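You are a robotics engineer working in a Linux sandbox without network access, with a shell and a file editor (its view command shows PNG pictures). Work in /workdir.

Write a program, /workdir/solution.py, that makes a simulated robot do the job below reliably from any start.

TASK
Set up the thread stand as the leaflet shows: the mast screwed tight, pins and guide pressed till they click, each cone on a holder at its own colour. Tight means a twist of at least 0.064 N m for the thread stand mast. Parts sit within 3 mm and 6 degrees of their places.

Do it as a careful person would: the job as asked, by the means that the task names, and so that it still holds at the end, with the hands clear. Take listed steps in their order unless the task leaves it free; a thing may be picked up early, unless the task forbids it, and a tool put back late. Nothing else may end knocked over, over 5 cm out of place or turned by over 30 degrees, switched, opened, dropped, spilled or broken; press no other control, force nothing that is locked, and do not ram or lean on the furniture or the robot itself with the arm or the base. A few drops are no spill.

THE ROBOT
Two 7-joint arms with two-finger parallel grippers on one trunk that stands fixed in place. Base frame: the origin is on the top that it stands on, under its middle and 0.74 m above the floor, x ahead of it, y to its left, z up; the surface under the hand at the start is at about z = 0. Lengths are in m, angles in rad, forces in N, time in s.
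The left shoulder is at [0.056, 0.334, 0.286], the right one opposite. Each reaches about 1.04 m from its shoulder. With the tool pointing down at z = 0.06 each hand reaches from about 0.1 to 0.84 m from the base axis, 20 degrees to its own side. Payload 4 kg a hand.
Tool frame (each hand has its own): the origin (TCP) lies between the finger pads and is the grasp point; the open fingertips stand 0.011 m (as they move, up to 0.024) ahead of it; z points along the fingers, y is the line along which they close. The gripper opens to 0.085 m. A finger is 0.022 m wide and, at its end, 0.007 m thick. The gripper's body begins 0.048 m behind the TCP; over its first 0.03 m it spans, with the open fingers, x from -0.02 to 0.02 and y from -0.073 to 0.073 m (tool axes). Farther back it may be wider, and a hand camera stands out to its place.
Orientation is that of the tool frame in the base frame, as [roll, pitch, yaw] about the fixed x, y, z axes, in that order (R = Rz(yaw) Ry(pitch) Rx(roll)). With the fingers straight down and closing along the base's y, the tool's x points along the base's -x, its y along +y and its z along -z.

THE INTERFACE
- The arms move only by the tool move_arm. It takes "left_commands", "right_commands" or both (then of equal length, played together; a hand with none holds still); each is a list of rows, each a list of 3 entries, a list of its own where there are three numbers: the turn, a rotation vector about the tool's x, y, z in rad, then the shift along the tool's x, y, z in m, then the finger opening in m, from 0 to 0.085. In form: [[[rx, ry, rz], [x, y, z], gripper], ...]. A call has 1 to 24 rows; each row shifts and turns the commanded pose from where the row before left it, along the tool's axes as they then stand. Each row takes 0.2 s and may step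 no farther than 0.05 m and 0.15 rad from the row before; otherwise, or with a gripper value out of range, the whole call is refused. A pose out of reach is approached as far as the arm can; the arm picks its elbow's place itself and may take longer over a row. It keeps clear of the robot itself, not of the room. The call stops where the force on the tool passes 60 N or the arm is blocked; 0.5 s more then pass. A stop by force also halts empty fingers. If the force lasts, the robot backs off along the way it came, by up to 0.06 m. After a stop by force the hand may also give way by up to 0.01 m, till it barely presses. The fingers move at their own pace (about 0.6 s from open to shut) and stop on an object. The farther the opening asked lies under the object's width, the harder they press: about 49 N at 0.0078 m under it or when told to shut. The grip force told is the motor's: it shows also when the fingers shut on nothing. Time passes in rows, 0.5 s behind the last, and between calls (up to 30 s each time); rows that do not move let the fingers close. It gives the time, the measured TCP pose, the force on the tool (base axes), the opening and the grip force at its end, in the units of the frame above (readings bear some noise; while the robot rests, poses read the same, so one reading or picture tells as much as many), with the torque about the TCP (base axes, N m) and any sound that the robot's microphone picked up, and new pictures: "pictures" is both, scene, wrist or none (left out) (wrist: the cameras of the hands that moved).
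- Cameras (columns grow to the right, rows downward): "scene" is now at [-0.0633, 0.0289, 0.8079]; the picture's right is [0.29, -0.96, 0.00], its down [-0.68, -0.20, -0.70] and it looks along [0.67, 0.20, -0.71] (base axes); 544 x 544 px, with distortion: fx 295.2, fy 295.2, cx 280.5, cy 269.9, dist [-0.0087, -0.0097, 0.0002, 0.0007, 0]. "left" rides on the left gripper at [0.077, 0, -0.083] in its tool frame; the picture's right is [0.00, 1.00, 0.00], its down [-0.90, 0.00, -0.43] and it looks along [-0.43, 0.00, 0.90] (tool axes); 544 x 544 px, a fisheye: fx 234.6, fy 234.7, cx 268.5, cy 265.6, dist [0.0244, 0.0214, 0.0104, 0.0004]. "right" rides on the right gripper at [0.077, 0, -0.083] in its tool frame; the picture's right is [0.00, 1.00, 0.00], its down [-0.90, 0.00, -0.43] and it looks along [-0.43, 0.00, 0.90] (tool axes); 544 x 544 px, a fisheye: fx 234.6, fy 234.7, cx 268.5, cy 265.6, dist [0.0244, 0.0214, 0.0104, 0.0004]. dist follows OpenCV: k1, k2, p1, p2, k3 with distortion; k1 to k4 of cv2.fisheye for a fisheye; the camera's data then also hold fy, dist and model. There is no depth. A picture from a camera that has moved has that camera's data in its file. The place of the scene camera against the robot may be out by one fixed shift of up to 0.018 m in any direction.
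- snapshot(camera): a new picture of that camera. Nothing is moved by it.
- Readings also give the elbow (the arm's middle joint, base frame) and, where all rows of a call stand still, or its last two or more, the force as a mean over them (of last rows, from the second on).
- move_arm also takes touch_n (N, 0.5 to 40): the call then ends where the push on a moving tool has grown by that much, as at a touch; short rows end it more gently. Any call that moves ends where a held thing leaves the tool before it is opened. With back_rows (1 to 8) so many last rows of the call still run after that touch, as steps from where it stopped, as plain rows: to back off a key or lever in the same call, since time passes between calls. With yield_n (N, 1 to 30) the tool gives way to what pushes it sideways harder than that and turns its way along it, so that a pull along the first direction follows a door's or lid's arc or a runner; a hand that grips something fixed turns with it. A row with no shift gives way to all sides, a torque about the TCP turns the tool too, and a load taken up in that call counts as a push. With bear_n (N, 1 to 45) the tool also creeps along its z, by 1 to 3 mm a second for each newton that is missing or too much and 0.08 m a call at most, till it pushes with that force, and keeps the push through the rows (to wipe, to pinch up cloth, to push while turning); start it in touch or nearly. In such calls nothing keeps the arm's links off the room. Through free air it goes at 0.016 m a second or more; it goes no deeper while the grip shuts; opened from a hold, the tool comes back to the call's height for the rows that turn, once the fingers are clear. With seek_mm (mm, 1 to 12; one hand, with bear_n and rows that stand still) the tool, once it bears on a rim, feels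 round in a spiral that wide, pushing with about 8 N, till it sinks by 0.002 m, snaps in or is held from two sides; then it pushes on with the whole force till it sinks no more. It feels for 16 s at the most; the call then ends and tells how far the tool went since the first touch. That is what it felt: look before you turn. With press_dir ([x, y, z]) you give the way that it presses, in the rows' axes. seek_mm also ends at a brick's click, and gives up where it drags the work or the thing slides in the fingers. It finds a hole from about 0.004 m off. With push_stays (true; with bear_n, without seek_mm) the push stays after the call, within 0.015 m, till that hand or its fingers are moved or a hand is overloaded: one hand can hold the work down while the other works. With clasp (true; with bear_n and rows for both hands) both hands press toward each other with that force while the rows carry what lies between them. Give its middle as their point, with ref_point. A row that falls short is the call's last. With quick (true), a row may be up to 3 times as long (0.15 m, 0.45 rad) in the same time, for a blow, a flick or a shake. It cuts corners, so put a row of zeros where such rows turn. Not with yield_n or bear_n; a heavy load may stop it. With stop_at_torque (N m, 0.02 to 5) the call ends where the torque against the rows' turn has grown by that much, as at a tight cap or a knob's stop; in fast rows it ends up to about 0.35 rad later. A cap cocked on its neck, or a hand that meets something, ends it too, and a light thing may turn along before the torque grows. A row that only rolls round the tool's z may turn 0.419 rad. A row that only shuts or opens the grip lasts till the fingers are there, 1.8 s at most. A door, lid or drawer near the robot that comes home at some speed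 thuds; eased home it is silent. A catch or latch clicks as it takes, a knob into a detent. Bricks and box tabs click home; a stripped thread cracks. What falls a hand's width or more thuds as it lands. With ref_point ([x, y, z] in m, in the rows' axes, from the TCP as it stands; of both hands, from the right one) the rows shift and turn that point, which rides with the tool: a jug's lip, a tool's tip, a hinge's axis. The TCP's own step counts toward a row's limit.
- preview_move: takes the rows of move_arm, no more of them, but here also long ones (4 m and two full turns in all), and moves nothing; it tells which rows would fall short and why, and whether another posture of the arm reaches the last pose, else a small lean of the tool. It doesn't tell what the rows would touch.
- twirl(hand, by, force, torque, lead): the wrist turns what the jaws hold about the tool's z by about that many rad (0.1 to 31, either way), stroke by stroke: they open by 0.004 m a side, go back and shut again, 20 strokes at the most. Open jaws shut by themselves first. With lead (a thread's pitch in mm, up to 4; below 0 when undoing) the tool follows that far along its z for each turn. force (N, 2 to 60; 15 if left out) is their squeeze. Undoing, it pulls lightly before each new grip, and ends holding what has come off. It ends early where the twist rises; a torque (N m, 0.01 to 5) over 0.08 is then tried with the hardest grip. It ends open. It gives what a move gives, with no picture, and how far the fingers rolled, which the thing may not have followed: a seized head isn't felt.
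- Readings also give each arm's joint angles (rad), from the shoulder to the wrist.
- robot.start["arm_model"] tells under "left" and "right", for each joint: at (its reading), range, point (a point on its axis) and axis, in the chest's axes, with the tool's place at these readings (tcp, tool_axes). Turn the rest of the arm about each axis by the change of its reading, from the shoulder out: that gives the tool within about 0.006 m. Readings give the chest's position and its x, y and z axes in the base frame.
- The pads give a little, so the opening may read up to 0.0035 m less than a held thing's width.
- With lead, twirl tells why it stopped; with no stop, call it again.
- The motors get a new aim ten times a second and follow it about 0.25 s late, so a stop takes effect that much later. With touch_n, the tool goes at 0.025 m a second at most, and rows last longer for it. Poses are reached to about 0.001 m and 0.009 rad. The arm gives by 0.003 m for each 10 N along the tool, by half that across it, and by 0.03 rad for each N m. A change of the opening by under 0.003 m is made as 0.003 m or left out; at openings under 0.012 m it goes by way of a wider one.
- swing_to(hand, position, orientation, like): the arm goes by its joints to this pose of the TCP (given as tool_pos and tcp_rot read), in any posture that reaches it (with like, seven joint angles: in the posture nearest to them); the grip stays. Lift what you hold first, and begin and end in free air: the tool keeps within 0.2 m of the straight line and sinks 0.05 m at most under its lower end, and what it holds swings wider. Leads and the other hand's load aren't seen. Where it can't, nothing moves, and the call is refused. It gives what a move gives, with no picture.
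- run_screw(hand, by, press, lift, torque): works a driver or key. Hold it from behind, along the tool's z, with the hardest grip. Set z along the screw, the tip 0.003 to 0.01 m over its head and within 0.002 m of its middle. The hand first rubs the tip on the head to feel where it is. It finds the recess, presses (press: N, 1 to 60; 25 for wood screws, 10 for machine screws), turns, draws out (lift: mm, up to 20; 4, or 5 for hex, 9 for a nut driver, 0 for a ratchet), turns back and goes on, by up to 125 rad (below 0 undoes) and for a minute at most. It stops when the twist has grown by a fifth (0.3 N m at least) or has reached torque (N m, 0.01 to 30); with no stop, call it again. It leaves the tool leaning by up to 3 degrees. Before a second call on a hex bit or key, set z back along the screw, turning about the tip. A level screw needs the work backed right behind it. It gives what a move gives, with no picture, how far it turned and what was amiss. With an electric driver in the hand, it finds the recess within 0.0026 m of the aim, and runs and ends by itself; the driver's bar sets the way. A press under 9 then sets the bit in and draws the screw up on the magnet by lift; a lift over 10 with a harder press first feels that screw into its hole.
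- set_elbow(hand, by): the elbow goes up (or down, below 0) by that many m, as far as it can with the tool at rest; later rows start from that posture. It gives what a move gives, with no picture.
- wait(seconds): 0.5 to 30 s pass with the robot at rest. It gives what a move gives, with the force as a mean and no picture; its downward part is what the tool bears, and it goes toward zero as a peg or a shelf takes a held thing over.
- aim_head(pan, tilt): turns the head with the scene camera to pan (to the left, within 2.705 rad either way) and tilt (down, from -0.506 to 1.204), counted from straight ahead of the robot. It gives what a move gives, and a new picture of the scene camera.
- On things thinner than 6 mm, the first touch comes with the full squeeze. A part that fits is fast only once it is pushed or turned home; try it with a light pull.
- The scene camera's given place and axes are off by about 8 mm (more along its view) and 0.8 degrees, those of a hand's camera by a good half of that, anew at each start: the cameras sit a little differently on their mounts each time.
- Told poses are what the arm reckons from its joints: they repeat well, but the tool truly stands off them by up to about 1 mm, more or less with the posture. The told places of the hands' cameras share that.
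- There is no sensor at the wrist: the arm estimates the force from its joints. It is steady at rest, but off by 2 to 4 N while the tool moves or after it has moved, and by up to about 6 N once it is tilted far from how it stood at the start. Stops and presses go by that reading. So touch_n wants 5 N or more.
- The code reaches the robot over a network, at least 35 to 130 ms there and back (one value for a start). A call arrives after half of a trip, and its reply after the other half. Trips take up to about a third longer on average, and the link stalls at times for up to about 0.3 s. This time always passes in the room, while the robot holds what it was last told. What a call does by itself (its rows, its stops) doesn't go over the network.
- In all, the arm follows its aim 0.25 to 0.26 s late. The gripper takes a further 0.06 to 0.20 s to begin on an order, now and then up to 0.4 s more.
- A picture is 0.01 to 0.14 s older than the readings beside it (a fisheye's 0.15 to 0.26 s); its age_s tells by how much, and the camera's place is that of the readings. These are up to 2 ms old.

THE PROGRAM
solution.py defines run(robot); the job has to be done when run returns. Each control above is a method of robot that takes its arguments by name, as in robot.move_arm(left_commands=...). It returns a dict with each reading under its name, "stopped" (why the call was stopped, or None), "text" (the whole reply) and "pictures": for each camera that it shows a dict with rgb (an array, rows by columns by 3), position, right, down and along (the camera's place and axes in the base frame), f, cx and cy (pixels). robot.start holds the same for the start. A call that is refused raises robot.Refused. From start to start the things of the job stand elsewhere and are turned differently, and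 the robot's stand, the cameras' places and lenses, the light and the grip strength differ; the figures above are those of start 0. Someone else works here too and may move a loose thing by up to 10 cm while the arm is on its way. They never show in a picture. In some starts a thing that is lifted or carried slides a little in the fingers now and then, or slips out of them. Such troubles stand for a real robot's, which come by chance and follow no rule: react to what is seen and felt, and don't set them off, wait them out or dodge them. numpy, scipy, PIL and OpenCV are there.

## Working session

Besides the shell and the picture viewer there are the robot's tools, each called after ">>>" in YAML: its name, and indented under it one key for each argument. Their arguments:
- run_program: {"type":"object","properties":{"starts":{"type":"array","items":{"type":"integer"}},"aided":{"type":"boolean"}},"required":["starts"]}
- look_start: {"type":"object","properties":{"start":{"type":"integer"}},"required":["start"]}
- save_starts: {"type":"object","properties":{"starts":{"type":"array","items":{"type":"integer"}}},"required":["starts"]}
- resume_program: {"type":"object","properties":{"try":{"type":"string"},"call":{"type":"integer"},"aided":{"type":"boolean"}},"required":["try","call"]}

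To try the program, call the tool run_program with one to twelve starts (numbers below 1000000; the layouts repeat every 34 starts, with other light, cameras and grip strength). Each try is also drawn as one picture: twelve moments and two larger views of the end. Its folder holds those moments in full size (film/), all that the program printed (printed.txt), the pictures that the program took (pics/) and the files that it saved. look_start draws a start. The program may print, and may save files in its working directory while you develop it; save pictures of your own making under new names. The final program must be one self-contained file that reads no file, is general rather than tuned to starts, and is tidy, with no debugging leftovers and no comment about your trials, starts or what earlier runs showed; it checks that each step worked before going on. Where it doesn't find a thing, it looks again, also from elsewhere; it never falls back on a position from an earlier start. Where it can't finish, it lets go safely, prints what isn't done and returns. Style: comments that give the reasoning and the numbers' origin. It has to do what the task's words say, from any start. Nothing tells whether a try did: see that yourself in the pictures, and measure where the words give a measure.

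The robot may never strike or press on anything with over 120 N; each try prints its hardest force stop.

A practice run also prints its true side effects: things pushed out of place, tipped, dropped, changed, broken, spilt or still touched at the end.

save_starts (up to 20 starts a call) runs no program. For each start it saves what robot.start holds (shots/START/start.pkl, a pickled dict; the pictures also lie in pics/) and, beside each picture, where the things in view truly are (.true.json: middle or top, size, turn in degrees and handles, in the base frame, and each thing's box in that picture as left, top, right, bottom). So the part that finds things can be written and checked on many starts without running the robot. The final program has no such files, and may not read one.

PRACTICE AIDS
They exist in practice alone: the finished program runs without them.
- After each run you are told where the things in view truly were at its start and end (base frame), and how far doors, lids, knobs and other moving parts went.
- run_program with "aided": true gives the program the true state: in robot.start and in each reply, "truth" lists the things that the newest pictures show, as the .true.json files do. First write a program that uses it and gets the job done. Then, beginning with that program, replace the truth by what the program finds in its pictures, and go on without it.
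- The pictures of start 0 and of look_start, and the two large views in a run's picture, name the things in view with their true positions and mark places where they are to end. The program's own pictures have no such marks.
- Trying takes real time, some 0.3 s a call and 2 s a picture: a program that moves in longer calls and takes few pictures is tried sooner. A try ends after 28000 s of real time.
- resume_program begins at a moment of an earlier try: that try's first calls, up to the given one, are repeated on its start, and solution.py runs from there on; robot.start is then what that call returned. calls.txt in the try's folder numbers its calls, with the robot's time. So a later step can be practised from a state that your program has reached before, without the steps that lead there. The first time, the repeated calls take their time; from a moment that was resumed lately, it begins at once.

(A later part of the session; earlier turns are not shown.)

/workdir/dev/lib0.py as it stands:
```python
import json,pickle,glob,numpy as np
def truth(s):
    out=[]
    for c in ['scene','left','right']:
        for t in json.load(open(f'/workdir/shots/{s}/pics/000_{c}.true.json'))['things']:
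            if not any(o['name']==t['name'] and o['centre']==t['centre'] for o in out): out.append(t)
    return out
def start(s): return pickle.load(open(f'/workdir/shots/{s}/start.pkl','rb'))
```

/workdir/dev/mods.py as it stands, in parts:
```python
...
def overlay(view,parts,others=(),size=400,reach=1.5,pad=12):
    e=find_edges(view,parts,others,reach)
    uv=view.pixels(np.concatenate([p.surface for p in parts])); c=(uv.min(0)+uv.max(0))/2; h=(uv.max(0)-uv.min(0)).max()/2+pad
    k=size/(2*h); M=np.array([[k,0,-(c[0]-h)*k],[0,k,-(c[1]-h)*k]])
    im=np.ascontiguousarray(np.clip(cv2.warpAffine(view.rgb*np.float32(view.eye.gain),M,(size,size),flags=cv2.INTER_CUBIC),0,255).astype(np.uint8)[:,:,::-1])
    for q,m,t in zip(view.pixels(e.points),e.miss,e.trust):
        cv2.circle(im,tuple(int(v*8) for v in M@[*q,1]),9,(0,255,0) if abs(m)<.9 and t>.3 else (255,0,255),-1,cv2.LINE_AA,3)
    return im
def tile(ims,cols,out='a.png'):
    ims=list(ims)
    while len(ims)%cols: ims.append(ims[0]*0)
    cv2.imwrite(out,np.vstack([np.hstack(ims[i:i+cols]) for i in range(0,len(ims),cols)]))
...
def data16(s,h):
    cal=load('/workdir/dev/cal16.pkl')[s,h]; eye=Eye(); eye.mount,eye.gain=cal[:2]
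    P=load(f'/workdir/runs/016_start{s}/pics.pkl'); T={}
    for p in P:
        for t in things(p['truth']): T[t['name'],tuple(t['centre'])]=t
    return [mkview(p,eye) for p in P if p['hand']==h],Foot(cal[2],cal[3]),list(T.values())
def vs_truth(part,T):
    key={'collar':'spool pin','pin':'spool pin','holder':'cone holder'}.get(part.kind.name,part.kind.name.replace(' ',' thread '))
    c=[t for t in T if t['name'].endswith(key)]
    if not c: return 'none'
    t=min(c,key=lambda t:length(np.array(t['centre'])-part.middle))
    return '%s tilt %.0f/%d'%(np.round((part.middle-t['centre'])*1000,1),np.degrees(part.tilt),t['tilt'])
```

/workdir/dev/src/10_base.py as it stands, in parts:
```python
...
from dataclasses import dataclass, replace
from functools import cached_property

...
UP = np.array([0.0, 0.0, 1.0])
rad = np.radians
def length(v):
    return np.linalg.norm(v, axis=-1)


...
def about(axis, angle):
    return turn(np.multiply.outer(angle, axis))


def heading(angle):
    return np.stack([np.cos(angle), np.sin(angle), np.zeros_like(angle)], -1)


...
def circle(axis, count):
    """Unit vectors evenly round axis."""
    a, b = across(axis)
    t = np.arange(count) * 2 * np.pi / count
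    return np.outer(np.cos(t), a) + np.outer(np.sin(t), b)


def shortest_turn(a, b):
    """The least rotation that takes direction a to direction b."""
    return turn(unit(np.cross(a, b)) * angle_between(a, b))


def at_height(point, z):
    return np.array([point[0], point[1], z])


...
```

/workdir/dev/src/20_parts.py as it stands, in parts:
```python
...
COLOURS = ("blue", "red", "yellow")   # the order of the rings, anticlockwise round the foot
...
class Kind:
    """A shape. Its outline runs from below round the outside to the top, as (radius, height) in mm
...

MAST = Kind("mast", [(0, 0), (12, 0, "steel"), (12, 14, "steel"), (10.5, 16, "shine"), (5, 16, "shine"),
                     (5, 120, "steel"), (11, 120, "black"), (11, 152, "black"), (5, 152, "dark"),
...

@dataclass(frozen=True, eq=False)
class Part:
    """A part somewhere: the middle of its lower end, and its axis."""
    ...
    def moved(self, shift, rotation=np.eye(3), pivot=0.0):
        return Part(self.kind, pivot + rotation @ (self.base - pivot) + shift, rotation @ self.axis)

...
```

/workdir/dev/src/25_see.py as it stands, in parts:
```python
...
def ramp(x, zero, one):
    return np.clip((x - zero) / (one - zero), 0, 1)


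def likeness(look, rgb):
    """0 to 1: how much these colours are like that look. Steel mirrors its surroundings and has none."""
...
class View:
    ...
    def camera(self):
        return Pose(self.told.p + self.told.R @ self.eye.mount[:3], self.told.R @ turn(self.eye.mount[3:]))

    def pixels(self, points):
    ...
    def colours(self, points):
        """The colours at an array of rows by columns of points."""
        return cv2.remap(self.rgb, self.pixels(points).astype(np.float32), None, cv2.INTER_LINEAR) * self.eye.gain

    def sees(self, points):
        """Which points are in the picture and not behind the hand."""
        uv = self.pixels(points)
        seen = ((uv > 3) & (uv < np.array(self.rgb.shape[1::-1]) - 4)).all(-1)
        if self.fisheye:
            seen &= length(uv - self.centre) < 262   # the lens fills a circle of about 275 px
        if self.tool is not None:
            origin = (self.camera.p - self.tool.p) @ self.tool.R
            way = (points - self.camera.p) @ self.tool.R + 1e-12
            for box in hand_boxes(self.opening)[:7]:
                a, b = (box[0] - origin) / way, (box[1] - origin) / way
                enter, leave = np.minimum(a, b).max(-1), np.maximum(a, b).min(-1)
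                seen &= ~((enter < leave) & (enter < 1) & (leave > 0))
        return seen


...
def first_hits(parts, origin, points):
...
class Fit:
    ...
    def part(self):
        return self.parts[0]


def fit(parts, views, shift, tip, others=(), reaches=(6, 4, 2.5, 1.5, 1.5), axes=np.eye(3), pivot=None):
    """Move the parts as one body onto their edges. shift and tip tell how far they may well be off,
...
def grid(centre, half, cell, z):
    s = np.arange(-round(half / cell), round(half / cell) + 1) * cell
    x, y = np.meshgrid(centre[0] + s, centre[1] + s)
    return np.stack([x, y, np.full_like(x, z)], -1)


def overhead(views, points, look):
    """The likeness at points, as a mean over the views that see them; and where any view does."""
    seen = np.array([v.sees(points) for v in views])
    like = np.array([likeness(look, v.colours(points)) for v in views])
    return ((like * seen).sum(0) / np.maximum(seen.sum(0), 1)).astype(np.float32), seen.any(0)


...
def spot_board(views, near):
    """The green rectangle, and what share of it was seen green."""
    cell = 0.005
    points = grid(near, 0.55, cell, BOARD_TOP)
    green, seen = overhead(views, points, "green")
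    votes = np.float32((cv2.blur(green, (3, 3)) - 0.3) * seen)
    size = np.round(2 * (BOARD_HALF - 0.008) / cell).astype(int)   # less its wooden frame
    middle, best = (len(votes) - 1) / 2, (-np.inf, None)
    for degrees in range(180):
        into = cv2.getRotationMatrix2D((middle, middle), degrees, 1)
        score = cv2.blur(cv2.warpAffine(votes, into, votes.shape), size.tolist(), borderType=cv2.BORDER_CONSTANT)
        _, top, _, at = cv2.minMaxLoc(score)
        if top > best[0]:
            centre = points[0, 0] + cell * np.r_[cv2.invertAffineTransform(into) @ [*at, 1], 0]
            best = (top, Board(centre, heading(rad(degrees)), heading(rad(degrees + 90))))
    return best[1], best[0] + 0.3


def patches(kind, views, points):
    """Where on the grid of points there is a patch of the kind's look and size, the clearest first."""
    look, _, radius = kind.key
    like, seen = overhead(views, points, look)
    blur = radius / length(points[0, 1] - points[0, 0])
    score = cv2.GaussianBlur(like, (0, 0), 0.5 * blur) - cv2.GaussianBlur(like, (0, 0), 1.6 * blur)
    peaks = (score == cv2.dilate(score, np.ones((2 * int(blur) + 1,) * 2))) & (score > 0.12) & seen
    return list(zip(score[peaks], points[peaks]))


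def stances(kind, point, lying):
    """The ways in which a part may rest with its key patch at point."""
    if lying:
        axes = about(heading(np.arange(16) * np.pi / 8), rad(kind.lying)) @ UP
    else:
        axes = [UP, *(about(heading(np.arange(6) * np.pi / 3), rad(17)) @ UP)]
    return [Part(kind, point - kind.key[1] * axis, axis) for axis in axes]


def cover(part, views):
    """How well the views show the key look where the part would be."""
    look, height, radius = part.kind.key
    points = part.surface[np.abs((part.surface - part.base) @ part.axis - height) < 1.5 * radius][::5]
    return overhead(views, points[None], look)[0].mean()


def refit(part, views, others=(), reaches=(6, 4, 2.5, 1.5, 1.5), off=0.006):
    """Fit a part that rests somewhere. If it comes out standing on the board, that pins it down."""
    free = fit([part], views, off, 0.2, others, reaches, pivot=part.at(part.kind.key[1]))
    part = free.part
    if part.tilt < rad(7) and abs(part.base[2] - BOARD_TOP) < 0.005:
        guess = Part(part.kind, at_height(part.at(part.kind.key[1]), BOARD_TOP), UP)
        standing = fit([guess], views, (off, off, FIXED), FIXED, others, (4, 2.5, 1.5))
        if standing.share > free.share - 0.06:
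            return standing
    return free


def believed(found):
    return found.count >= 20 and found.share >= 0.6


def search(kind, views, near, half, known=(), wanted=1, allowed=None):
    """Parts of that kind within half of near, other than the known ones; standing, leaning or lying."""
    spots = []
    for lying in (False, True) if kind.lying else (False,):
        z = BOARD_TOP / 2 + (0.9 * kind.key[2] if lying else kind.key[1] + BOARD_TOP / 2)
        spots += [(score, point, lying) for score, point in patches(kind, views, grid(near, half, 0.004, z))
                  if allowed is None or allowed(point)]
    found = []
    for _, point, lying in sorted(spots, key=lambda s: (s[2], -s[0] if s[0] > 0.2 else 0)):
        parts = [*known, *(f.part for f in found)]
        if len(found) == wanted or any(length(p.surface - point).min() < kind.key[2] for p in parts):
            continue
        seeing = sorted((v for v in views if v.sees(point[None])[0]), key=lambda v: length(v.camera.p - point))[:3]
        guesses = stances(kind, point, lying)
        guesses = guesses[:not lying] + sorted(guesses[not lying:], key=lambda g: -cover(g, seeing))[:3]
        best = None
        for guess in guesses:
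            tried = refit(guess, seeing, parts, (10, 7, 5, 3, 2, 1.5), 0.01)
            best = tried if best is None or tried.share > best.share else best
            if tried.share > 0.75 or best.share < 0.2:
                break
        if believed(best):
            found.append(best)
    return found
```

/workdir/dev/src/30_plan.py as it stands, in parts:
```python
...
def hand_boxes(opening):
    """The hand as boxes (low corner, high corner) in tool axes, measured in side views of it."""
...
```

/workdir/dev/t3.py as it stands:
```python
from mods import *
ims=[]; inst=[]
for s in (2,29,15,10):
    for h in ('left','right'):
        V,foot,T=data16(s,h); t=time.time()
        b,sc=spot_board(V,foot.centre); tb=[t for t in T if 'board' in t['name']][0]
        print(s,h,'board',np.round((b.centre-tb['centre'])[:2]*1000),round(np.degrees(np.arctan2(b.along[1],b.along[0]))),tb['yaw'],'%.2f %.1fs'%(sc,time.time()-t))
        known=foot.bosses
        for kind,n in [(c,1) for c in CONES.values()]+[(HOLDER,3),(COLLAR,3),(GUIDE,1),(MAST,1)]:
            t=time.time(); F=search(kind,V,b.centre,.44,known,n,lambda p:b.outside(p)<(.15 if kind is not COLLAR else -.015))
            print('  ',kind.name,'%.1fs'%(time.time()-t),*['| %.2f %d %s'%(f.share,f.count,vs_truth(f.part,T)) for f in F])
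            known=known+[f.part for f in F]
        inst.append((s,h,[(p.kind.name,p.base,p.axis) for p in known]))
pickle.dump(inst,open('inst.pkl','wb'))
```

```bash
cd /workdir/dev; python - <<'E'
s=open('src/20_parts.py').read()
a=s.index('MAST = Kind'); b=s.index('@dataclass(frozen=True, eq=False)')
s=s[:a]+'''MAST = Kind("mast", [(0, 0), (11.7, 0, "steel"), (11.7, 16.5, "steel"), (4.8, 16.5, "shine"), (4.8, 121, "steel"),
                     (10.7, 121, "black"), (10.7, 150.7, "black"), (5, 150.7, "dark"), (2.8, 150.7, "shine"),
                     (2.8, 159.5, "steel"), (0, 160, "shine")], key=("black", 0.136, 0.011), lying=90)
PIN = Kind("pin", [(0, 0), (3.5, 0, "shine"), (4, 1.2, "steel"), (4, 83.8, "steel"), (3.5, 84.6, "steel"),
                   (0, 85, "shine")], key=("shine", 0.0425, 0.004), lying=90)
COLLAR = Kind("collar", [(10.6, 0), (11, 16.3, "wood"), (5, 16.3, "wood"), (5, 0, "wood")], key=("wood", 0.012, 0.011))
HOLDER = Kind("holder", [(4.2, 0), (23, 0, "white"), (24, 2.5, "white"), (24, 3.5, "white"), (11.8, 3.5, "white"),
                         (11.8, 15, "white"), (7.6, 36.3, "white"), (4.1, 36.3, "white"), (4.2, 0, "hole")],
              key=("white", 0.010, 0.020), lying=116)
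GUIDE = Kind("guide", [(0, 0), (8.7, 0, "black"), (8.7, 18, "black"), (0, 18, "dark")], key=("black", 0.003, 0.009),
             wire=(0.0516, 0.003))
CONES = {c: Kind(c + " cone", [(14, 0), (22.3, 0, "grey"), (22.3, 4, "grey"), (23.8, 5, c), (18, 66, c),
                               (16.8, 68.5, c), (13, 69, c), (12.2, 78, "grey"), (4.85, 78, "grey"), (14, 0, "black")],
                 key=(c, 0.035, 0.022), lying=95) for c in COLOURS}
BOSSES = {c: Kind(c + " boss", [(30.65, 0), (25.2, 0, c), (11.7, 0, "grey"), (11.9, 10.4, c), (4.2, 10.4, c),
                                (4.2, 0, "black"), (0, 0, "black")]) for c in COLOURS}


'''+s[b:]
open('src/20_parts.py','w').write(s)
s=open('src/25_see.py').read()
a=s.index('def patches('); b=s.index('def stances(')
s=s[:a]+'''def patches(kind, views, near, half, z):
    """Where there is a patch of the kind's look and size, or its wire ring: (clearness, point) for each."""
    look, _, radius = kind.key
    cell = 0.002 if kind.wire else 0.004
    points = grid(near, half, cell, z)
    if kind.wire:
        thin, seen = overhead(views, points, thin_lines)
        ring = np.float32(np.abs(length(grid((0, 0), kind.wire[0] + cell, cell, 0)) - kind.wire[0]) < cell)
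        score = cv2.filter2D(thin, -1, ring / ring.sum()) - cv2.blur(thin, ring.shape)
    else:
        like, seen = overhead(views, points, partial(likeness, look))
        score = cv2.GaussianBlur(like, (0, 0), 0.5 * radius / cell) - cv2.GaussianBlur(like, (0, 0), 1.6 * radius / cell)
    peaks = (score == cv2.dilate(score, np.ones((2 * int(radius / cell) + 1,) * 2))) & (score > 0.12) & seen
    return list(zip(score[peaks], points[peaks]))


'''+s[b:]
s=s.replace('''def overhead(views, points, look):
    """The likeness at points, as a mean over the views that see them; and where any view does."""
    seen = np.array([v.sees(points) for v in views])
    like = np.array([likeness(look, v.colours(points)) for v in views])''','''def thin_lines(rgb):
    """0 to 1: how clearly each cell of a grid lies on a thin bright line."""
    return ramp(cv2.morphologyEx(np.float32(rgb.mean(-1)), cv2.MORPH_TOPHAT, np.ones((5, 5))), 8, 30)


def overhead(views, points, measure):
    """A measure of the colours at points, as a mean over the views that see them; and where any view does."""
    seen = np.array([v.sees(points) for v in views])
    like = np.array([measure(v.colours(points)) for v in views])''')
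s=s.replace('overhead(views, points, "green")','overhead(views, points, partial(likeness, "green"))').replace('overhead(views, points[None], look)','overhead(views, points[None], partial(likeness, look))').replace('patches(kind, views, grid(near, half, 0.004, z))','patches(kind, views, near, half, z)')
# faster occlusion test
s=s.replace('''            way = (points - self.camera.p) @ self.tool.R + 1e-12
            for box in hand_boxes(self.opening)[:7]:
                a, b = (box[0] - origin) / way, (box[1] - origin) / way
                enter, leave = np.minimum(a, b).max(-1), np.maximum(a, b).min(-1)
                seen &= ~((enter < leave) & (enter < 1) & (leave > 0))
''','''            low = seen & (uv[..., 1] > self.centre[1] - 20)   # the hand shows in the lower half only
            way = np.ascontiguousarray(((points[low] - self.camera.p) @ self.tool.R + 1e-12).T)
            a, b = np.moveaxis((hand_boxes(self.opening)[:7] - origin)[..., None] / way, 1, 0)
            enter, leave = np.minimum(a, b).max(1), np.maximum(a, b).min(1)
            seen[low] = ~((enter < leave) & (enter < 1) & (leave > 0)).any(0)
''')
open('src/25_see.py','w').write(s)
s=open('src/10_base.py').read().replace('import cached_property','import cached_property, partial'); open('src/10_base.py','w').write(s)
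E
python t2.py | grep -v '^  ' | cut -c1-110; python shape.py | grep -A6 -E '^(boss|guide|pin)'; python t3.py | cut -c1-170
```

```text
2 left 7 [ 1.2 -0.5] -0.1 [ 5.   5.9 -5.4 -7.9  1.5  1.6] 0.95 [1.19 1.14 1.11] 0.7s
2 right 9 [-1.4  1. ] 0.1 [-3.6  2.4 -7.8 -6.2  0.8  1.6] 0.87 [1.02 1.02 1.04] 0.9s
29 left 7 [-0.8 -0.4] -0.6 [ -0.3  -0.4   4.2 -11.4 -14.   -1.9] 0.95 [1.01 0.99 1.01] 0.7s
29 right 9 [-0.6  0.8] -0.5 [ 1.7 -1.8 -2.2 -2.2 -2.8 10.8] 0.79 [0.86 0.92 0.98] 0.9s
15 left 9 [ 0.3 -0.1] -0.7 [ 3.4  1.8 -1.7 -4.4 -4.4 -5.1] 0.87 [0.75 0.72 0.69] 0.9s
15 right 6 [-0.2 -1.1] -0.5 [ 0.8 -1.7 -5.9  2.2 -6.5  2.6] 0.97 [0.93 0.92 0.91] 0.6s
10 left 6 [-0.5 -0.3] -0.5 [ 1.   1.5 -8.2 -1.2  2.3 -0.9] 0.97 [0.88 0.89 0.89] 0.6s
10 right 7 [ 1.5 -0.3] -0.5 [ 0.   4.3  6.2 -0.6  0.   0.3] 0.89 [1.03 1.06 1.07] 0.7s
Foot(centre=array([0.4698, 0.0416, 0.021 ]), yaw=np.float64(-3.0360118971922696)) 0.7257383966244726 [ 0.0017 
dict_keys(['position', 'right', 'down', 'along', 'f', 'cx', 'cy', 'fy', 'dist', 'model', 'age_s', 'rgb', 'tool
boss 9 share 0.96
    30.6   0.0 -> 30.66   0.07  (+-0.01 0.03) n=9159
    25.2   0.0 -> 25.21   0.00  (+-0.01 0.04) n=7959
    11.7   0.0 -> 11.52  -0.40  (+-0.04 0.12) n=1784
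    11.9  10.4 -> 11.88  10.65  (+-0.02 0.08) n=2968
     4.2  10.4 ->  4.23   9.88  (+-0.03 0.08) n=1407
     4.2   0.0 ->  4.60  -1.15  (+-0.20 1.07) n=38
--
guide 9 share 0.89
     8.7   0.0 ->  8.65   1.16  (+-0.11 0.31) n=304
     8.7  18.0 ->  8.77  18.40  (+-0.08 0.17) n=387
    51.6   3.0 -> 51.63   3.64  (+-0.03 0.10) n=2122
mast 3 share 0.87
    11.7   0.0 -> 11.08  -0.57  (+-0.39 0.96) n=41
    11.7  16.5 -> 11.74  17.41  (+-0.12 0.35) n=178
--
pin 23 share 0.49
     4.0   1.2 ->  3.83   1.21  (+-0.08 2.00) n=564
     4.0  83.8 ->  3.67  84.27  (+-0.06 0.26) n=857
     3.5  84.6 ->  3.44  84.85  (+-0.06 0.11) n=430
2 left board [ 1. -0.] 135 135.0 0.71 0.1s
   blue cone 0.2s | 0.90 387 [1.3 0.3 0. ] tilt 0/0
   red cone 0.2s | 0.91 443 [ 1.7 -0.6  0. ] tilt 0/0
   yellow cone 0.5s | 0.76 229 [1.7 0.4 0.4] tilt 95/95
   holder 0.5s | 0.91 183 [ 1.4 -0.3  0.2] tilt 0/0 | 0.98 206 [ 1.1 -0.3  0.2] tilt 0/0 | 0.97 221 [ 2.1 -0.2  0.2] tilt 0/0
   collar 0.4s | 0.79 110 [  1.4  -0.6 -34.8] tilt 0/0 | 0.81 99 [  2.2  -1.3 -34.8] tilt 0/0 | 0.82 71 [  3.3  -1.1 -34.8] tilt 0/0
   guide 0.4s | 0.84 360 [ 1.5 -1.3  0. ] tilt 0/0
   mast 0.2s | 0.89 38 [-4.9  4.2  7.6] tilt 2/0
2 right board [-1.  1.] 135 135.0 0.71 0.1s
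   blue cone 0.3s | 0.80 367 [-1.2  0.9  0. ] tilt 0/0
   red cone 0.3s | 0.92 484 [-0.9  0.5  0. ] tilt 0/0
   yellow cone 0.4s
   holder 0.5s | 1.00 157 [-1.6  0.7  0.2] tilt 0/0 | 0.94 290 [-0.9  1.2  0.2] tilt 0/0 | 0.90 215 [-1.9  1.   0.2] tilt 0/0
   collar 0.7s | 0.71 126 [ -1.7   1.1 -34.8] tilt 0/0 | 0.76 113 [ -1.2   0.9 -34.8] tilt 0/0 | 0.80 81 [ -0.6   1.6 -34.9] tilt 0/0
   guide 0.5s | 0.85 372 [-1.3  1.1  0. ] tilt 0/0
   mast 0.3s | 0.86 260 [-1.2  1.8  0. ] tilt 0/0
29 left board [-1. -0.] 134 134.0 0.70 0.1s
   blue cone 0.2s | 0.84 332 [-0.8 -0.5  0. ] tilt 0/0
   red cone 0.2s | 0.93 467 [-0.6 -0.8  1.5] tilt 0/0
   yellow cone 0.2s | 0.88 305 [-0.4  0.1  0. ] tilt 0/0
   holder 1.1s | 1.00 210 [-1.3 -0.3  0.2] tilt 0/0 | 0.96 270 [-1.  -0.5  0.2] tilt 0/0 | 0.95 206 [-0.6 -0.4  0.2] tilt 0/0
   collar 0.4s | 0.84 101 [ -1.3  -1.2 -34.9] tilt 0/0 | 0.84 102 [ -0.5  -1.7 -34.9] tilt 0/0 | 0.84 77 [ -1.7  -1.5 -34.8] tilt 0/0
   guide 0.4s | 0.92 309 [-1.2 -1.1  0. ] tilt 0/0
   mast 0.2s | 0.94 34 [-13.1   0.7   7.8] tilt 3/0
29 right board [-1.  1.] 134 134.0 0.69 0.1s
   blue cone 0.3s | 0.90 382 [-0.3  0.5  0. ] tilt 0/0
   red cone 0.3s | 0.90 493 [-0.5  0.5  0. ] tilt 0/0
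   yellow cone 0.3s | 0.87 303 [-0.2  1.1  0. ] tilt 0/0
   holder 0.8s | 0.92 219 [-1.2  0.9  0.2] tilt 0/0 | 0.92 287 [-0.9  0.8  0.2] tilt 0/0 | 0.94 219 [-0.5  1.   0.2] tilt 0/0
   collar 1.2s | 0.73 128 [ -0.3  -0.3 -34.9] tilt 0/0 | 0.75 79 [ -1.2  -0.1 -34.9] tilt 0/0 | 0.75 118 [ -0.9   0.2 -34.9] tilt 0/0
   guide 0.5s | 0.85 345 [-1.1  0.5  0. ] tilt 0/0
   mast 0.3s | 0.87 262 [-1.   0.2  0. ] tilt 0/0
15 left board [ 0. -0.] 0 180.0 0.71 0.1s
   blue cone 0.3s | 0.91 351 [0.1 0.3 0. ] tilt 0/0
   red cone 0.3s | 0.95 392 [-0.3  0.8  0. ] tilt 0/0
   yellow cone 0.2s | 0.94 244 [0.3 1.3 1.1] tilt 16/16
   holder 1.5s | 0.91 208 [1.4 0.2 2.6] tilt 20/20 | 1.00 268 [-0.  -0.1  0.2] tilt 0/0 | 0.92 196 [0.1 1.8 0.2] tilt 0/0
   collar 0.4s | 0.79 116 [ -0.    0.  -34.9] tilt 0/0 | 0.80 120 [ -0.2  -0.4 -34.9] tilt 0/0 | 0.75 93 [ -0.1  -0.4 -34.8] tilt 0/0
   guide 0.5s | 0.90 376 [ 0.2 -0.3  0. ] tilt 0/0
   mast 0.3s | 0.92 147 [-0.2 -1.2 -0. ] tilt 0/0
15 right board [-0. -1.] 0 180.0 0.71 0.1s
   blue cone 0.2s | 0.88 320 [-0.2 -1.4 -0. ] tilt 0/0
   red cone 0.2s | 0.93 407 [-0.7 -0.6  0. ] tilt 0/0
   yellow cone 0.2s | 0.90 223 [-0.  -0.8  0.6] tilt 16/16
   holder 1.7s | 0.96 215 [ 0.  -0.9  0.8] tilt 20/20 | 1.00 285 [-0.9 -1.2  0.2] tilt 0/0 | 0.92 222 [-0.2 -0.4  0.2] tilt 0/0
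   collar 0.4s | 0.78 122 [ -1.1  -0.9 -34.8] tilt 0/0 | 0.84 103 [ -1.3  -0.5 -34.8] tilt 0/0 | 0.82 78 [ -1.4  -0.9 -34.2] tilt 2/0
   guide 0.4s | 0.91 337 [-0.2 -0.8  0. ] tilt 0/0
   mast 6.5s
10 left board [-0. -0.] 90 90.0 0.72 0.1s
   blue cone 0.2s | 0.91 334 [-0.8 -0.3 -0. ] tilt 0/0
   red cone 0.3s | 0.90 398 [-0.5 -0.3 -0. ] tilt 0/0
   yellow cone 0.2s | 0.97 265 [-0.4 -0.1  0. ] tilt 0/0
   holder 1.1s | 0.89 223 [ 0.1 -0.9  0.6] tilt 18/18 | 0.94 223 [-1.1 -1.1  1.9] tilt 18/19 | 0.93 218 [-0.1 -0.1  0.2] tilt 0/0
   collar 0.4s | 0.78 116 [ -0.   -0.4 -34.8] tilt 0/0 | 0.76 82 [  0.2  -0.7 -34.8] tilt 0/0 | 0.78 104 [ -0.1  -0.6 -34.8] tilt 0/0
   guide 0.4s | 0.93 379 [-0.1 -0.5  0. ] tilt 0/0
   mast 0.2s | 0.95 59 [ 0.1 -0.3 -0. ] tilt 0/0
10 right board [ 2. -0.] 90 90.0 0.70 0.1s
   blue cone 0.2s | 0.85 163 [ 1.5 -0.   0. ] tilt 0/0
   red cone 0.2s | 0.95 154 [ 1.9  0.2 -0. ] tilt 0/0
   yellow cone 0.2s | 0.81 68 [2.2 0.8 0. ] tilt 0/0
   holder 3.6s | 0.85 195 [ 1.4 -0.3  1.9] tilt 20/19 | 0.85 184 [ 1.2 -1.2  2.1] tilt 19/18 | 0.63 67 [  91.2 -413.8   -4.1] tilt 91/19
   collar 0.4s | 0.80 102 [  2.2  -0.6 -34.8] tilt 0/0 | 0.78 120 [  1.9  -0.  -34.8] tilt 0/0 | 0.80 115 [  2.1  -0.2 -34.8] tilt 0/0
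   guide 0.4s | 0.88 359 [ 2.  -0.7  0. ] tilt 0/0
   mast 0.2s | 0.91 176 [ 2.2 -0.6 -0. ] tilt 0/0
```

```bash
cd /workdir/dev; cat > t5.py <<'E'
from mods import *
V,foot,T=data16(2,'right'); kind=CONES['yellow']; ims=[]
for sc,pt in patches(kind,V,np.array([.26,.28]),.1,.025):
    seeing = sorted((v for v in V if v.sees(pt[None])[0]), key=lambda v: length(v.camera.p - pt))[:3]
    print(sc,pt,[round(length(v.camera.p-pt),2) for v in seeing])
    G=sorted(stances(kind,pt,True),key=lambda g:-cover(g,seeing))
    for g in G[:5]:
        f=refit(g,seeing,(),(10,7,5,3,2,1.5),.01); print(np.round(g.axis,2),'%.2f'%cover(g,seeing),'%.2f'%f.share,f.count,vs_truth(f.part,T),np.round(f.part.axis,2))
        ims+=[overlay(v,f.parts,size=260) for v in seeing]
tile(ims[:15],6)
E
python t5.py
```

```text
0.589588 [0.244 0.288 0.025] [np.float64(0.3)]
[-0.7   0.7  -0.09] 0.68 0.37 142 [ -5.9   6.8 -12.1] tilt 109/95 [-0.68  0.66 -0.33]
[-0.92  0.38 -0.09] 0.67 0.30 131 [-12.1  13.4 -16.5] tilt 95/95 [-0.74  0.67 -0.09]
[-0.38  0.92 -0.09] 0.66 0.37 139 [ -6.1   7.4 -13.1] tilt 112/95 [-0.65  0.66 -0.38]
[ 0.7  -0.7  -0.09] 0.62 0.49 96 [ -0.1   0.5 -18.1] tilt 76/95 [ 0.57 -0.79  0.23]
[ 0.    1.   -0.09] 0.60 0.05 142 [-10.3  11.8   6.9] tilt 93/95 [-0.11  0.99 -0.06]
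```

View /workdir/dev/a.png

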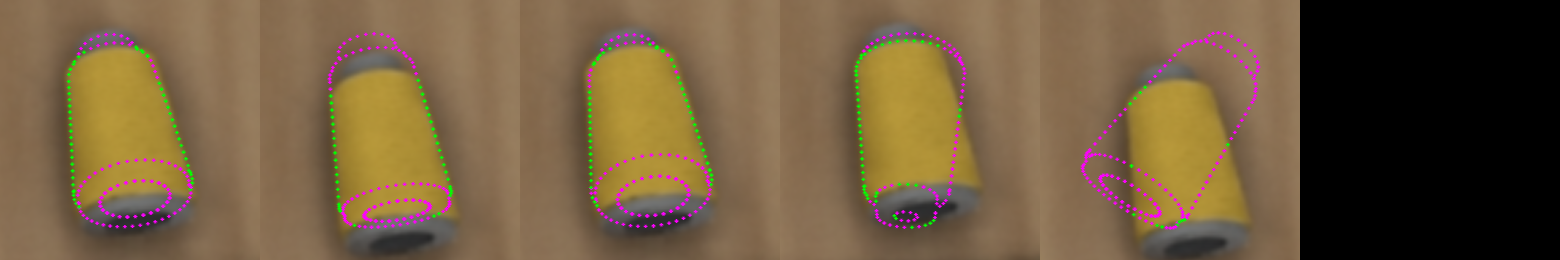

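```bash
cd /workdir/dev; python - <<'E'
s=open('src/25_see.py').read()
a=s.index('def stances('); b=s.index('def refit(')
s=s[:a]+'''def stances(kind, point, lying, views):
    """The ways in which a part may rest with its key patch about at point, the likeliest first."""
    look, height, _ = kind.key
    if lying:
        axes = about(heading(np.arange(16) * np.pi / 8), rad(kind.lying)) @ UP
    else:   # upright, or tipped over the board's edge
        axes = [UP, *(about(heading(np.arange(6) * np.pi / 3), rad(17)) @ UP)]
    if kind.wire:
        return [Part(kind, point - height * axis, axis) for axis in axes]
    shifts, scored = grid((0, 0), 0.016, 0.004, 0).reshape(-1, 3), []
    rims = [c for c, a, b in zip(kind.corners, ["", *kind.looks], [*kind.looks, ""]) if look in (a, b)]
    for axis in axes:
        part = Part(kind, point - height * axis, axis)
        points = np.concatenate([part.at(h) + 0.9 * r * circle(axis, 8) for r, h in rims])
        covered = overhead(views, shifts[:, None] + points, partial(likeness, look))[0].mean(1) - length(shifts)
        scored.append((covered.max(), part.moved(shifts[covered.argmax()])))
    upright, rest = scored[:not lying], scored[not lying:]
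    return [part for _, part in upright + sorted(rest, key=lambda s: -s[0])]


'''+s[b:]
a=s.index('        guesses = stances('); b=s.index('            best = tried if')
s=s[:a]+'''        best = None
        for guess in stances(kind, point, lying, seeing)[:4]:
            rough = fit([guess], seeing, (0.01, 0.01, 0.003), (0.05, 0.05, 0.3), parts, (10, 7, 5))
            tried = refit(rough.part, seeing, parts)
'''+s[b:]
s=s.replace('found.count >= 20 and found.share >= 0.6','found.count >= 30 and found.share >= 0.65')
open('src/25_see.py','w').write(s)
E
python t3.py | grep -E 'board|yellow|holder|mast' | cut -c1-170
```

```text
2 left board [ 1. -0.] 135 135.0 0.71 0.1s
   yellow cone 0.6s | 0.76 229 [1.8 0.3 0.5] tilt 95/95
   holder 0.6s | 0.91 183 [ 1.4 -0.3  0.2] tilt 0/0 | 0.98 206 [ 1.1 -0.3  0.2] tilt 0/0 | 0.97 221 [ 2.1 -0.2  0.2] tilt 0/0
   mast 0.2s | 0.94 36 [ 3.2 -1.4 -0. ] tilt 0/0
2 right board [-1.  1.] 135 135.0 0.71 0.1s
   yellow cone 0.5s
   holder 0.6s | 1.00 157 [-1.6  0.7  0.2] tilt 0/0 | 0.94 290 [-0.9  1.2  0.2] tilt 0/0 | 0.90 215 [-1.9  1.   0.2] tilt 0/0
   mast 0.3s | 0.86 260 [-1.2  1.8  0. ] tilt 0/0
29 left board [-1. -0.] 134 134.0 0.70 0.1s
   yellow cone 0.3s | 0.88 305 [-0.4  0.1  0. ] tilt 0/0
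   holder 1.6s | 1.00 210 [-1.3 -0.3  0.2] tilt 0/0 | 0.96 270 [-1.  -0.5  0.2] tilt 0/0 | 0.95 206 [-0.6 -0.4  0.2] tilt 0/0
   mast 0.2s | 0.97 34 [-2.  -1.2  0.8] tilt 1/0
29 right board [-1.  1.] 134 134.0 0.69 0.1s
   yellow cone 0.3s | 0.87 303 [-0.2  1.1  0. ] tilt 0/0
   holder 1.1s | 0.93 219 [-1.2  0.9  0.2] tilt 0/0 | 0.92 287 [-0.9  0.8  0.2] tilt 0/0 | 0.94 219 [-0.5  1.   0.2] tilt 0/0
   mast 0.3s | 0.87 262 [-1.   0.2  0. ] tilt 0/0
15 left board [ 0. -0.] 0 180.0 0.71 0.1s
   yellow cone 0.3s | 0.94 244 [0.3 1.3 1. ] tilt 17/16
   holder 2.4s | 0.91 208 [1.3 0.2 2.6] tilt 20/20 | 1.00 268 [-0.  -0.1  0.2] tilt 0/0 | 0.92 196 [0.1 1.8 0.2] tilt 0/0
   mast 0.4s | 0.92 147 [-0.2 -1.2 -0. ] tilt 0/0
15 right board [-0. -1.] 0 180.0 0.71 0.1s
   yellow cone 0.2s | 0.90 223 [-0.1 -0.8  0.6] tilt 16/16
   holder 2.5s | 0.95 214 [ 0.  -0.9  0.8] tilt 20/20 | 1.00 285 [-0.9 -1.2  0.2] tilt 0/0 | 0.92 222 [-0.2 -0.4  0.2] tilt 0/0
   mast 8.4s
10 left board [-0. -0.] 90 90.0 0.72 0.1s
   yellow cone 0.2s | 0.97 265 [-0.4 -0.1  0. ] tilt 0/0
   holder 1.5s | 0.87 223 [ 0.1 -0.9  0.5] tilt 18/18 | 0.94 223 [-1.1 -1.1  1.9] tilt 19/19 | 0.93 218 [-0.1 -0.1  0.2] tilt 0/0
   mast 0.2s | 0.95 59 [ 0.1 -0.3 -0. ] tilt 0/0
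10 right board [ 2. -0.] 90 90.0 0.70 0.1s
   yellow cone 0.2s | 0.81 68 [2.1 0.7 0. ] tilt 0/0
   holder 5.9s | 0.85 195 [ 1.4 -0.3  1.9] tilt 20/19 | 0.86 185 [ 1.2 -1.2  2. ] tilt 19/18
   mast 0.3s | 0.91 176 [ 2.2 -0.6 -0. ] tilt 0/0
```

```bash
cd /workdir/dev; cat > t5.py <<'E'
from mods import *
kind=CONES['yellow']; ims=[]
for h in ('right','left'):
  V,foot,T=data16(2,h)
  for sc,pt in patches(kind,V,np.array([.26,.28]),.1,.025):
    seeing = sorted((v for v in V if v.sees(pt[None])[0]), key=lambda v: length(v.camera.p - pt))[:3]
    print(sc,pt,[round(length(v.camera.p-pt),2) for v in seeing])
    for g in stances(kind,pt,True,seeing)[:2]:
        r=fit([g], seeing, (0.01, 0.01, 0.003), (0.05, 0.05, 0.3), (), (10, 7, 5))
        f=refit(r.part,seeing); print(np.round(g.axis,2),'%.2f'%f.share,f.count,vs_truth(f.part,T),np.round(f.part.axis,2))
        ims+=[overlay(v,p,size=260) for v in seeing[:2] for p in ([g],f.parts)]
tile(ims[:12],6)
E
python t5.py
```

```text
0.589588 [0.244 0.288 0.025] [np.float64(0.3)]
[ 0.7  -0.7  -0.09] 0.25 106 [-3.   1.8  2.5] tilt 96/95 [ 0.73 -0.68 -0.11]
[ 0.92 -0.38 -0.09] 0.26 87 [-6.9  3.7  2.6] tilt 106/95 [ 0.87 -0.41 -0.27]
0.64298785 [0.248 0.288 0.025] [np.float64(0.34), np.float64(0.48)]
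[-0.7   0.7  -0.09] 0.76 229 [1.8 0.3 0.5] tilt 95/95 [-0.73  0.68 -0.09]
[-0.7  -0.7  -0.09] 0.19 221 [ 7.  13.2  5.6] tilt 108/95 [-0.95 -0.09 -0.31]
```

View /workdir/dev/a.png

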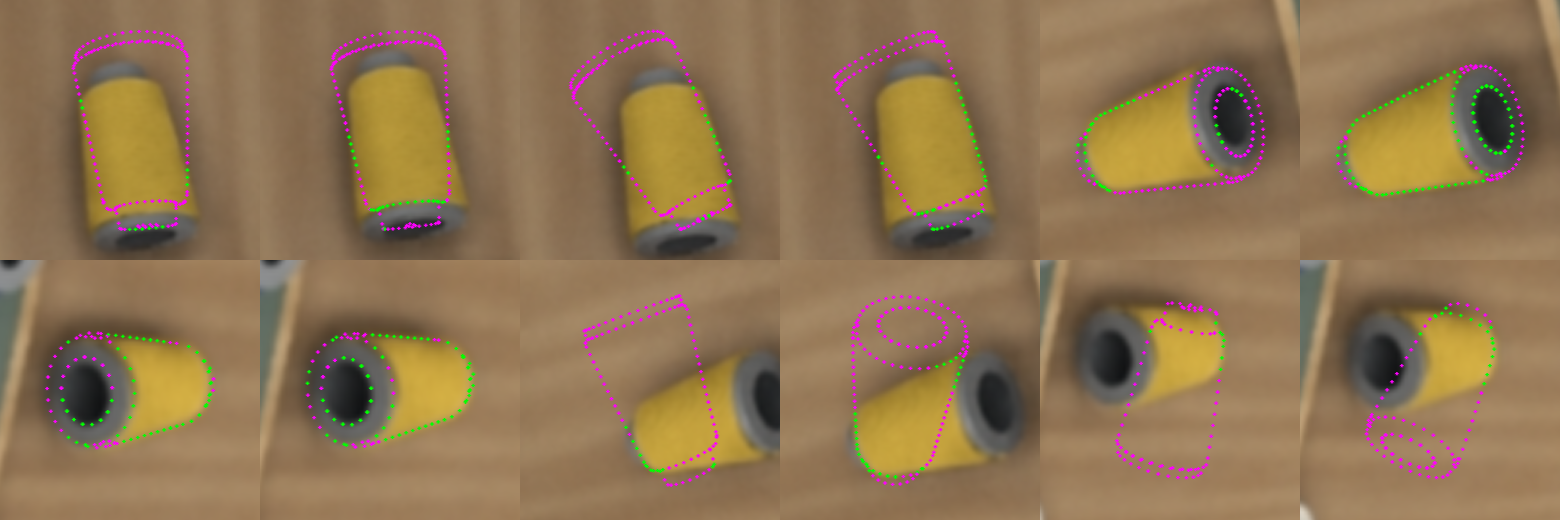

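```bash
cd /workdir/dev; python - <<'E'
s=open('src/25_see.py').read()
a=s.index('    shifts, scored = grid('); b=s.index('    upright, rest = scored')
s=s[:a]+'''    shifts, scored = grid((0, 0), 0.016, 0.004, 0).reshape(-1, 3), []
    screen = grid((0, 0), 2.5 * radius, radius / 3.5, 0).reshape(-1, 3)
    for axis in axes:
        part = Part(kind, point - height * axis, axis)
        agreement = -length(shifts)
        for view in views:   # count where the key look shows as it should, less where it doesn't
            origin = view.camera.p
            points = point + screen @ shortest_turn(UP, origin - point).T
            points = shifts[:, None] + points[first_hits([part], origin, points)[1] == look]
            if points.size:
                agreement = agreement + (2 * likeness(look, view.colours(points)) - 1) @ view.sees(points[len(shifts) // 2])
        scored.append((agreement.max(), part.moved(shifts[agreement.argmax()])))
'''+s[b:]
s=s.replace('    look, height, _ = kind.key\n    if lying','    look, height, radius = kind.key\n    if lying')
open('src/25_see.py','w').write(s)
E
python t5.py; python t3.py | grep -E 'yellow|holder|mast' | cut -c1-170
```

```text
0.589588 [0.244 0.288 0.025] [np.float64(0.3)]
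[-0.7   0.7  -0.09] 0.80 140 [-1.4  1.  -1.8] tilt 96/95 [-0.73  0.68 -0.1 ]
[ 0.7  -0.7  -0.09] 0.53 96 [  2.   -2.3 -10.1] tilt 74/95 [ 0.57 -0.78  0.27]
0.64298785 [0.248 0.288 0.025] [np.float64(0.34), np.float64(0.48)]
[-0.7   0.7  -0.09] 0.76 229 [1.8 0.3 0.5] tilt 95/95 [-0.73  0.68 -0.09]
[-0.38  0.92 -0.09] 0.76 229 [1.8 0.3 0.5] tilt 95/95 [-0.73  0.68 -0.09]
   yellow cone 0.4s | 0.76 229 [1.8 0.3 0.5] tilt 95/95
   holder 0.6s | 0.91 183 [ 1.4 -0.3  0.2] tilt 0/0 | 0.98 206 [ 1.1 -0.3  0.2] tilt 0/0 | 0.97 221 [ 2.1 -0.2  0.2] tilt 0/0
   mast 0.2s | 0.94 36 [ 3.2 -1.4 -0. ] tilt 0/0
   yellow cone 0.4s | 0.81 140 [-1.4  1.  -1.9] tilt 96/95
   holder 0.6s | 1.00 157 [-1.6  0.7  0.2] tilt 0/0 | 0.94 290 [-0.9  1.2  0.2] tilt 0/0 | 0.90 215 [-1.9  1.   0.2] tilt 0/0
   mast 0.3s | 0.86 260 [-1.2  1.8  0. ] tilt 0/0
   yellow cone 0.3s | 0.88 305 [-0.4  0.1  0. ] tilt 0/0
   holder 1.5s | 1.00 210 [-1.3 -0.3  0.2] tilt 0/0 | 0.96 270 [-1.  -0.5  0.2] tilt 0/0 | 0.95 206 [-0.6 -0.4  0.2] tilt 0/0
   mast 0.2s | 0.97 34 [-2.  -1.2  0.9] tilt 1/0
   yellow cone 0.3s | 0.87 303 [-0.2  1.1  0. ] tilt 0/0
   holder 1.1s | 0.93 219 [-1.2  0.9  0.2] tilt 0/0 | 0.92 287 [-0.9  0.8  0.2] tilt 0/0 | 0.95 219 [-0.5  1.   0.2] tilt 0/0
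   mast 0.3s | 0.87 262 [-1.   0.2  0. ] tilt 0/0
   yellow cone 0.3s | 0.94 244 [0.3 1.3 1.1] tilt 17/16
   holder 2.1s | 0.91 208 [1.3 0.2 2.6] tilt 20/20 | 1.00 268 [-0.  -0.1  0.2] tilt 0/0 | 0.92 196 [0.1 1.8 0.2] tilt 0/0
   mast 0.4s | 0.92 147 [-0.2 -1.2 -0. ] tilt 0/0
   yellow cone 0.2s | 0.90 223 [-0.1 -0.8  0.6] tilt 16/16
   holder 2.2s | 0.95 214 [ 0.  -0.9  0.8] tilt 20/20 | 1.00 285 [-0.9 -1.2  0.2] tilt 0/0 | 0.92 222 [-0.2 -0.4  0.2] tilt 0/0
   mast 9.1s
   yellow cone 0.2s | 0.97 265 [-0.4 -0.1  0. ] tilt 0/0
   holder 1.6s | 0.87 223 [ 0.1 -0.9  0.5] tilt 18/18 | 0.94 223 [-1.1 -1.1  1.9] tilt 19/19 | 0.93 218 [-0.1 -0.1  0.2] tilt 0/0
   mast 0.2s | 0.95 59 [ 0.1 -0.3 -0. ] tilt 0/0
   yellow cone 0.2s | 0.81 68 [2.1 0.8 0. ] tilt 0/0
   holder 5.9s | 0.85 195 [ 1.4 -0.3  2. ] tilt 20/19 | 0.86 184 [ 1.2 -1.2  2. ] tilt 19/18
   mast 0.3s | 0.91 176 [ 2.2 -0.6 -0. ] tilt 0/0
```

```bash
cd /workdir/dev; cat mot.py | head -70; cat > t6.py <<'E'
from mods import *
from lib0 import truth,start
ims=[];R=[]
for s in range(34):
    T=truth(s); b=[t for t in T if 'board' in t['name']][0]; l=[t for t in T if t['name']=='thread stand leaflet'][0]
    u=heading(rad(b['yaw'])); v=np.cross(UP,u); d=np.array(l['centre'])-b['centre']
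    R.append((d@u,d@v,(l['yaw']-b['yaw']+180)%360-180,*l['size']))
    if s in (2,10):
        V,foot,_=data16(s,'right'); lu=heading(rad(l['yaw'])); lv=np.cross(UP,lu); c=at_height(l['centre'],0)
        for vw in (V[0],View(start(s)['pictures']['scene'],Eye())):
            im=vw.rgb.astype(np.uint8)[:,:,::-1].copy()
            for a in (-.21,.21):
              for dep,col in ((.193,(255,0,0)),(.15,(0,255,0)),(.11,(0,0,255))):
                P=c+a*lu-.0965*lv+np.linspace(0,1,15)[:,None]*(dep*lv+.265*UP)
                for q in vw.pixels(P): cv2.circle(im,tuple(int(x) for x in q),1,col,-1)
            ims.append(im)
R=np.array(R); print(R.min(0),R.max(0)); print(np.round(R[:,:3],2).tolist())
tile(ims,4)
print(sorted({t['name'] for s in range(34) for t in truth(s)}))
E
python t6.py
```

```text
import numpy as np, cv2, pickle
from scipy.spatial.transform import Rotation as Rot
DOWN=np.diag([-1.,1.,-1.])
def Rz(a): return Rot.from_euler('z',a).as_matrix()
def unit(v): v=np.asarray(v,float); return v/np.linalg.norm(v)
CAM_P=np.array([0.077,0,-0.083]); CAM_A=unit([-0.43,0,0.903])
class M:
    def __init__(s,robot):
        s.r=robot; s.last=dict(robot.start); s.g={'left':.085,'right':.085}; s.n=0
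        for h in s.g:
            if robot.start.get(h+'_finger_force',0)>3: s.g[h]=0.0
            else: s.g[h]=min(.085,robot.start.get(h+'_grip_width',.085))
    def pose(s,h): return np.array(s.last[h+'_tool_pos']),Rot.from_euler('xyz',s.last[h+'_tcp_rot']).as_matrix()
    def rows(s,h,p,R,g=None,step=.04,rstep=.14,n=1):
        p0,R0=s.pose(h); g=s.g[h] if g is None else g
        rv=Rot.from_matrix(R0.T@R).as_rotvec(); d=np.array(p)-p0
        n=max(n,int(np.ceil(np.linalg.norm(d)/step)),int(np.ceil(np.linalg.norm(rv)/rstep)))
        out=[];Rc=R0
        for i in range(n):
            out.append([(rv/n).tolist(),(Rc.T@d/n).tolist(),g]); Rc=Rc@Rot.from_rotvec(rv/n).as_matrix()
        return out
    def do(s,h,rows,**k):
        for i in range(0,len(rows),24):
            r=s.r.move_arm(**{h+'_commands':rows[i:i+24]},**k); s.last.update(r); s.g[h]=rows[i:i+24][-1][2]
            if r['stopped']: print('STOP',r['stopped']); break
        return r
    def go(s,h,p,R=None,g=None,step=.04,n=1,**k):
        if R is None: R=s.pose(h)[1]
        r=s.do(h,s.rows(h,p,R,g,step,n=n),**k)
        q,Q=s.pose(h); print('go',h,np.round(p,4),'err',np.round((q-p)*1000,1),round(np.degrees(Rot.from_matrix(Q.T@R).magnitude()),2),'F',r[h+'_force'],'t',r['time_s'])
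        return r
    def grip(s,h,g,**k):
        r=s.do(h,[[[0,0,0],[0,0,0],g]],**k); print('grip',g,r[h+'_grip_width'],r[h+'_finger_force']); return r
    def snap(s,h,name):
        r=s.r.snapshot(camera=h); pic=r['pictures'][h]; pic=dict(pic); pic['tool']=s.pose(h) if h!='scene' else None; pic['truth']=r.get('truth'); pic['grip']=s.last.get(h+'_grip_width')
        pickle.dump(pic,open(name+'.pkl','wb')); cv2.imwrite(name+'.png',pic['rgb'][:,:,::-1]); return r
def look_pose(target,direction,dist,up):
    "tool pose so that camera looks along direction at target; up = picture's up"
    a=unit(direction); dn=-np.array(up,float); dn=unit(dn-a*(dn@a)); rt=np.cross(dn,a)
    Cw=np.c_[rt,dn,a]; Ct=np.c_[[0,1,0],np.cross(CAM_A,[0,1,0]),CAM_A]
    R=Cw@Ct.T
    return np.array(target)-a*dist-R@CAM_P,R
def ori(az,tilt=0,spin=0):
    "tool leaning by tilt toward azimuth az (deg); spin 0: camera behind (looks along az)"
    return Rz(np.radians(az))@Rot.from_euler('y',-np.radians(tilt)).as_matrix()@Rz(np.radians(spin))@DOWN
def tr(r,names):
    T=r.get('truth') or []
    T=T['things'] if isinstance(T,dict) else T
    print('  TRUTH',[(t['name'][-6:],t['centre'],t['yaw'],t['tilt']) for t in T if any(n in t['name'] for n in names)])
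def short(r,h='right'): print({k.replace(h+'_',''):v for k,v in r.items() if k.startswith(h+'_') and 'joint ' not in k and 'elbow' not in k and 'mean' not in k or not k.startswith(('left','right','chest','head','text','truth','pictures'))})
def go2(m,h,p,R=None,g=None):
    p=np.array(p); R=m.pose(h)[1] if R is None else R
    r=m.do(h,m.rows(h,p,R,g))
    for i in range(4):
        if np.linalg.norm(m.pose(h)[0]-p)<.0004: break
        r=m.do(h,m.rows(h,p,R,g))
    return r
def extra(r): return [k+':'+str(v) for k,v in r.items() if v and not k.startswith(('left','right','chest','head ','text','truth','pictures','time'))]
def press(m,h,n,dz,fmax,verbose=True):
    f0=np.array(m.last[h+'_force'])
    for i in range(n):
        R=m.pose(h)[1]
        r=m.do(h,[[[0,0,0],(R.T@[0,0,-dz]).tolist(),m.g[h]]]); f=np.array(r[h+'_force'])-f0
        if verbose or extra(r): print(r[h+'_tool_pos'],np.round(f,1),extra(r))
        if f[2]>fmax: break
    print('  end',r[h+'_tool_pos'],np.round(f,1))Traceback (most recent call last):
  File "/workdir/dev/t6.py", line 5, in <module>
    T=truth(s); b=[t for t in T if 'board' in t['name']][0]; l=[t for t in T if t['name']=='thread stand leaflet'][0]
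                                                               ~~~~~~~~~~~~~~~~~~~~~~~~~~~~~~~~~~~~~~~~~~~~~~~~~~~^^^
IndexError: list index out of range
```

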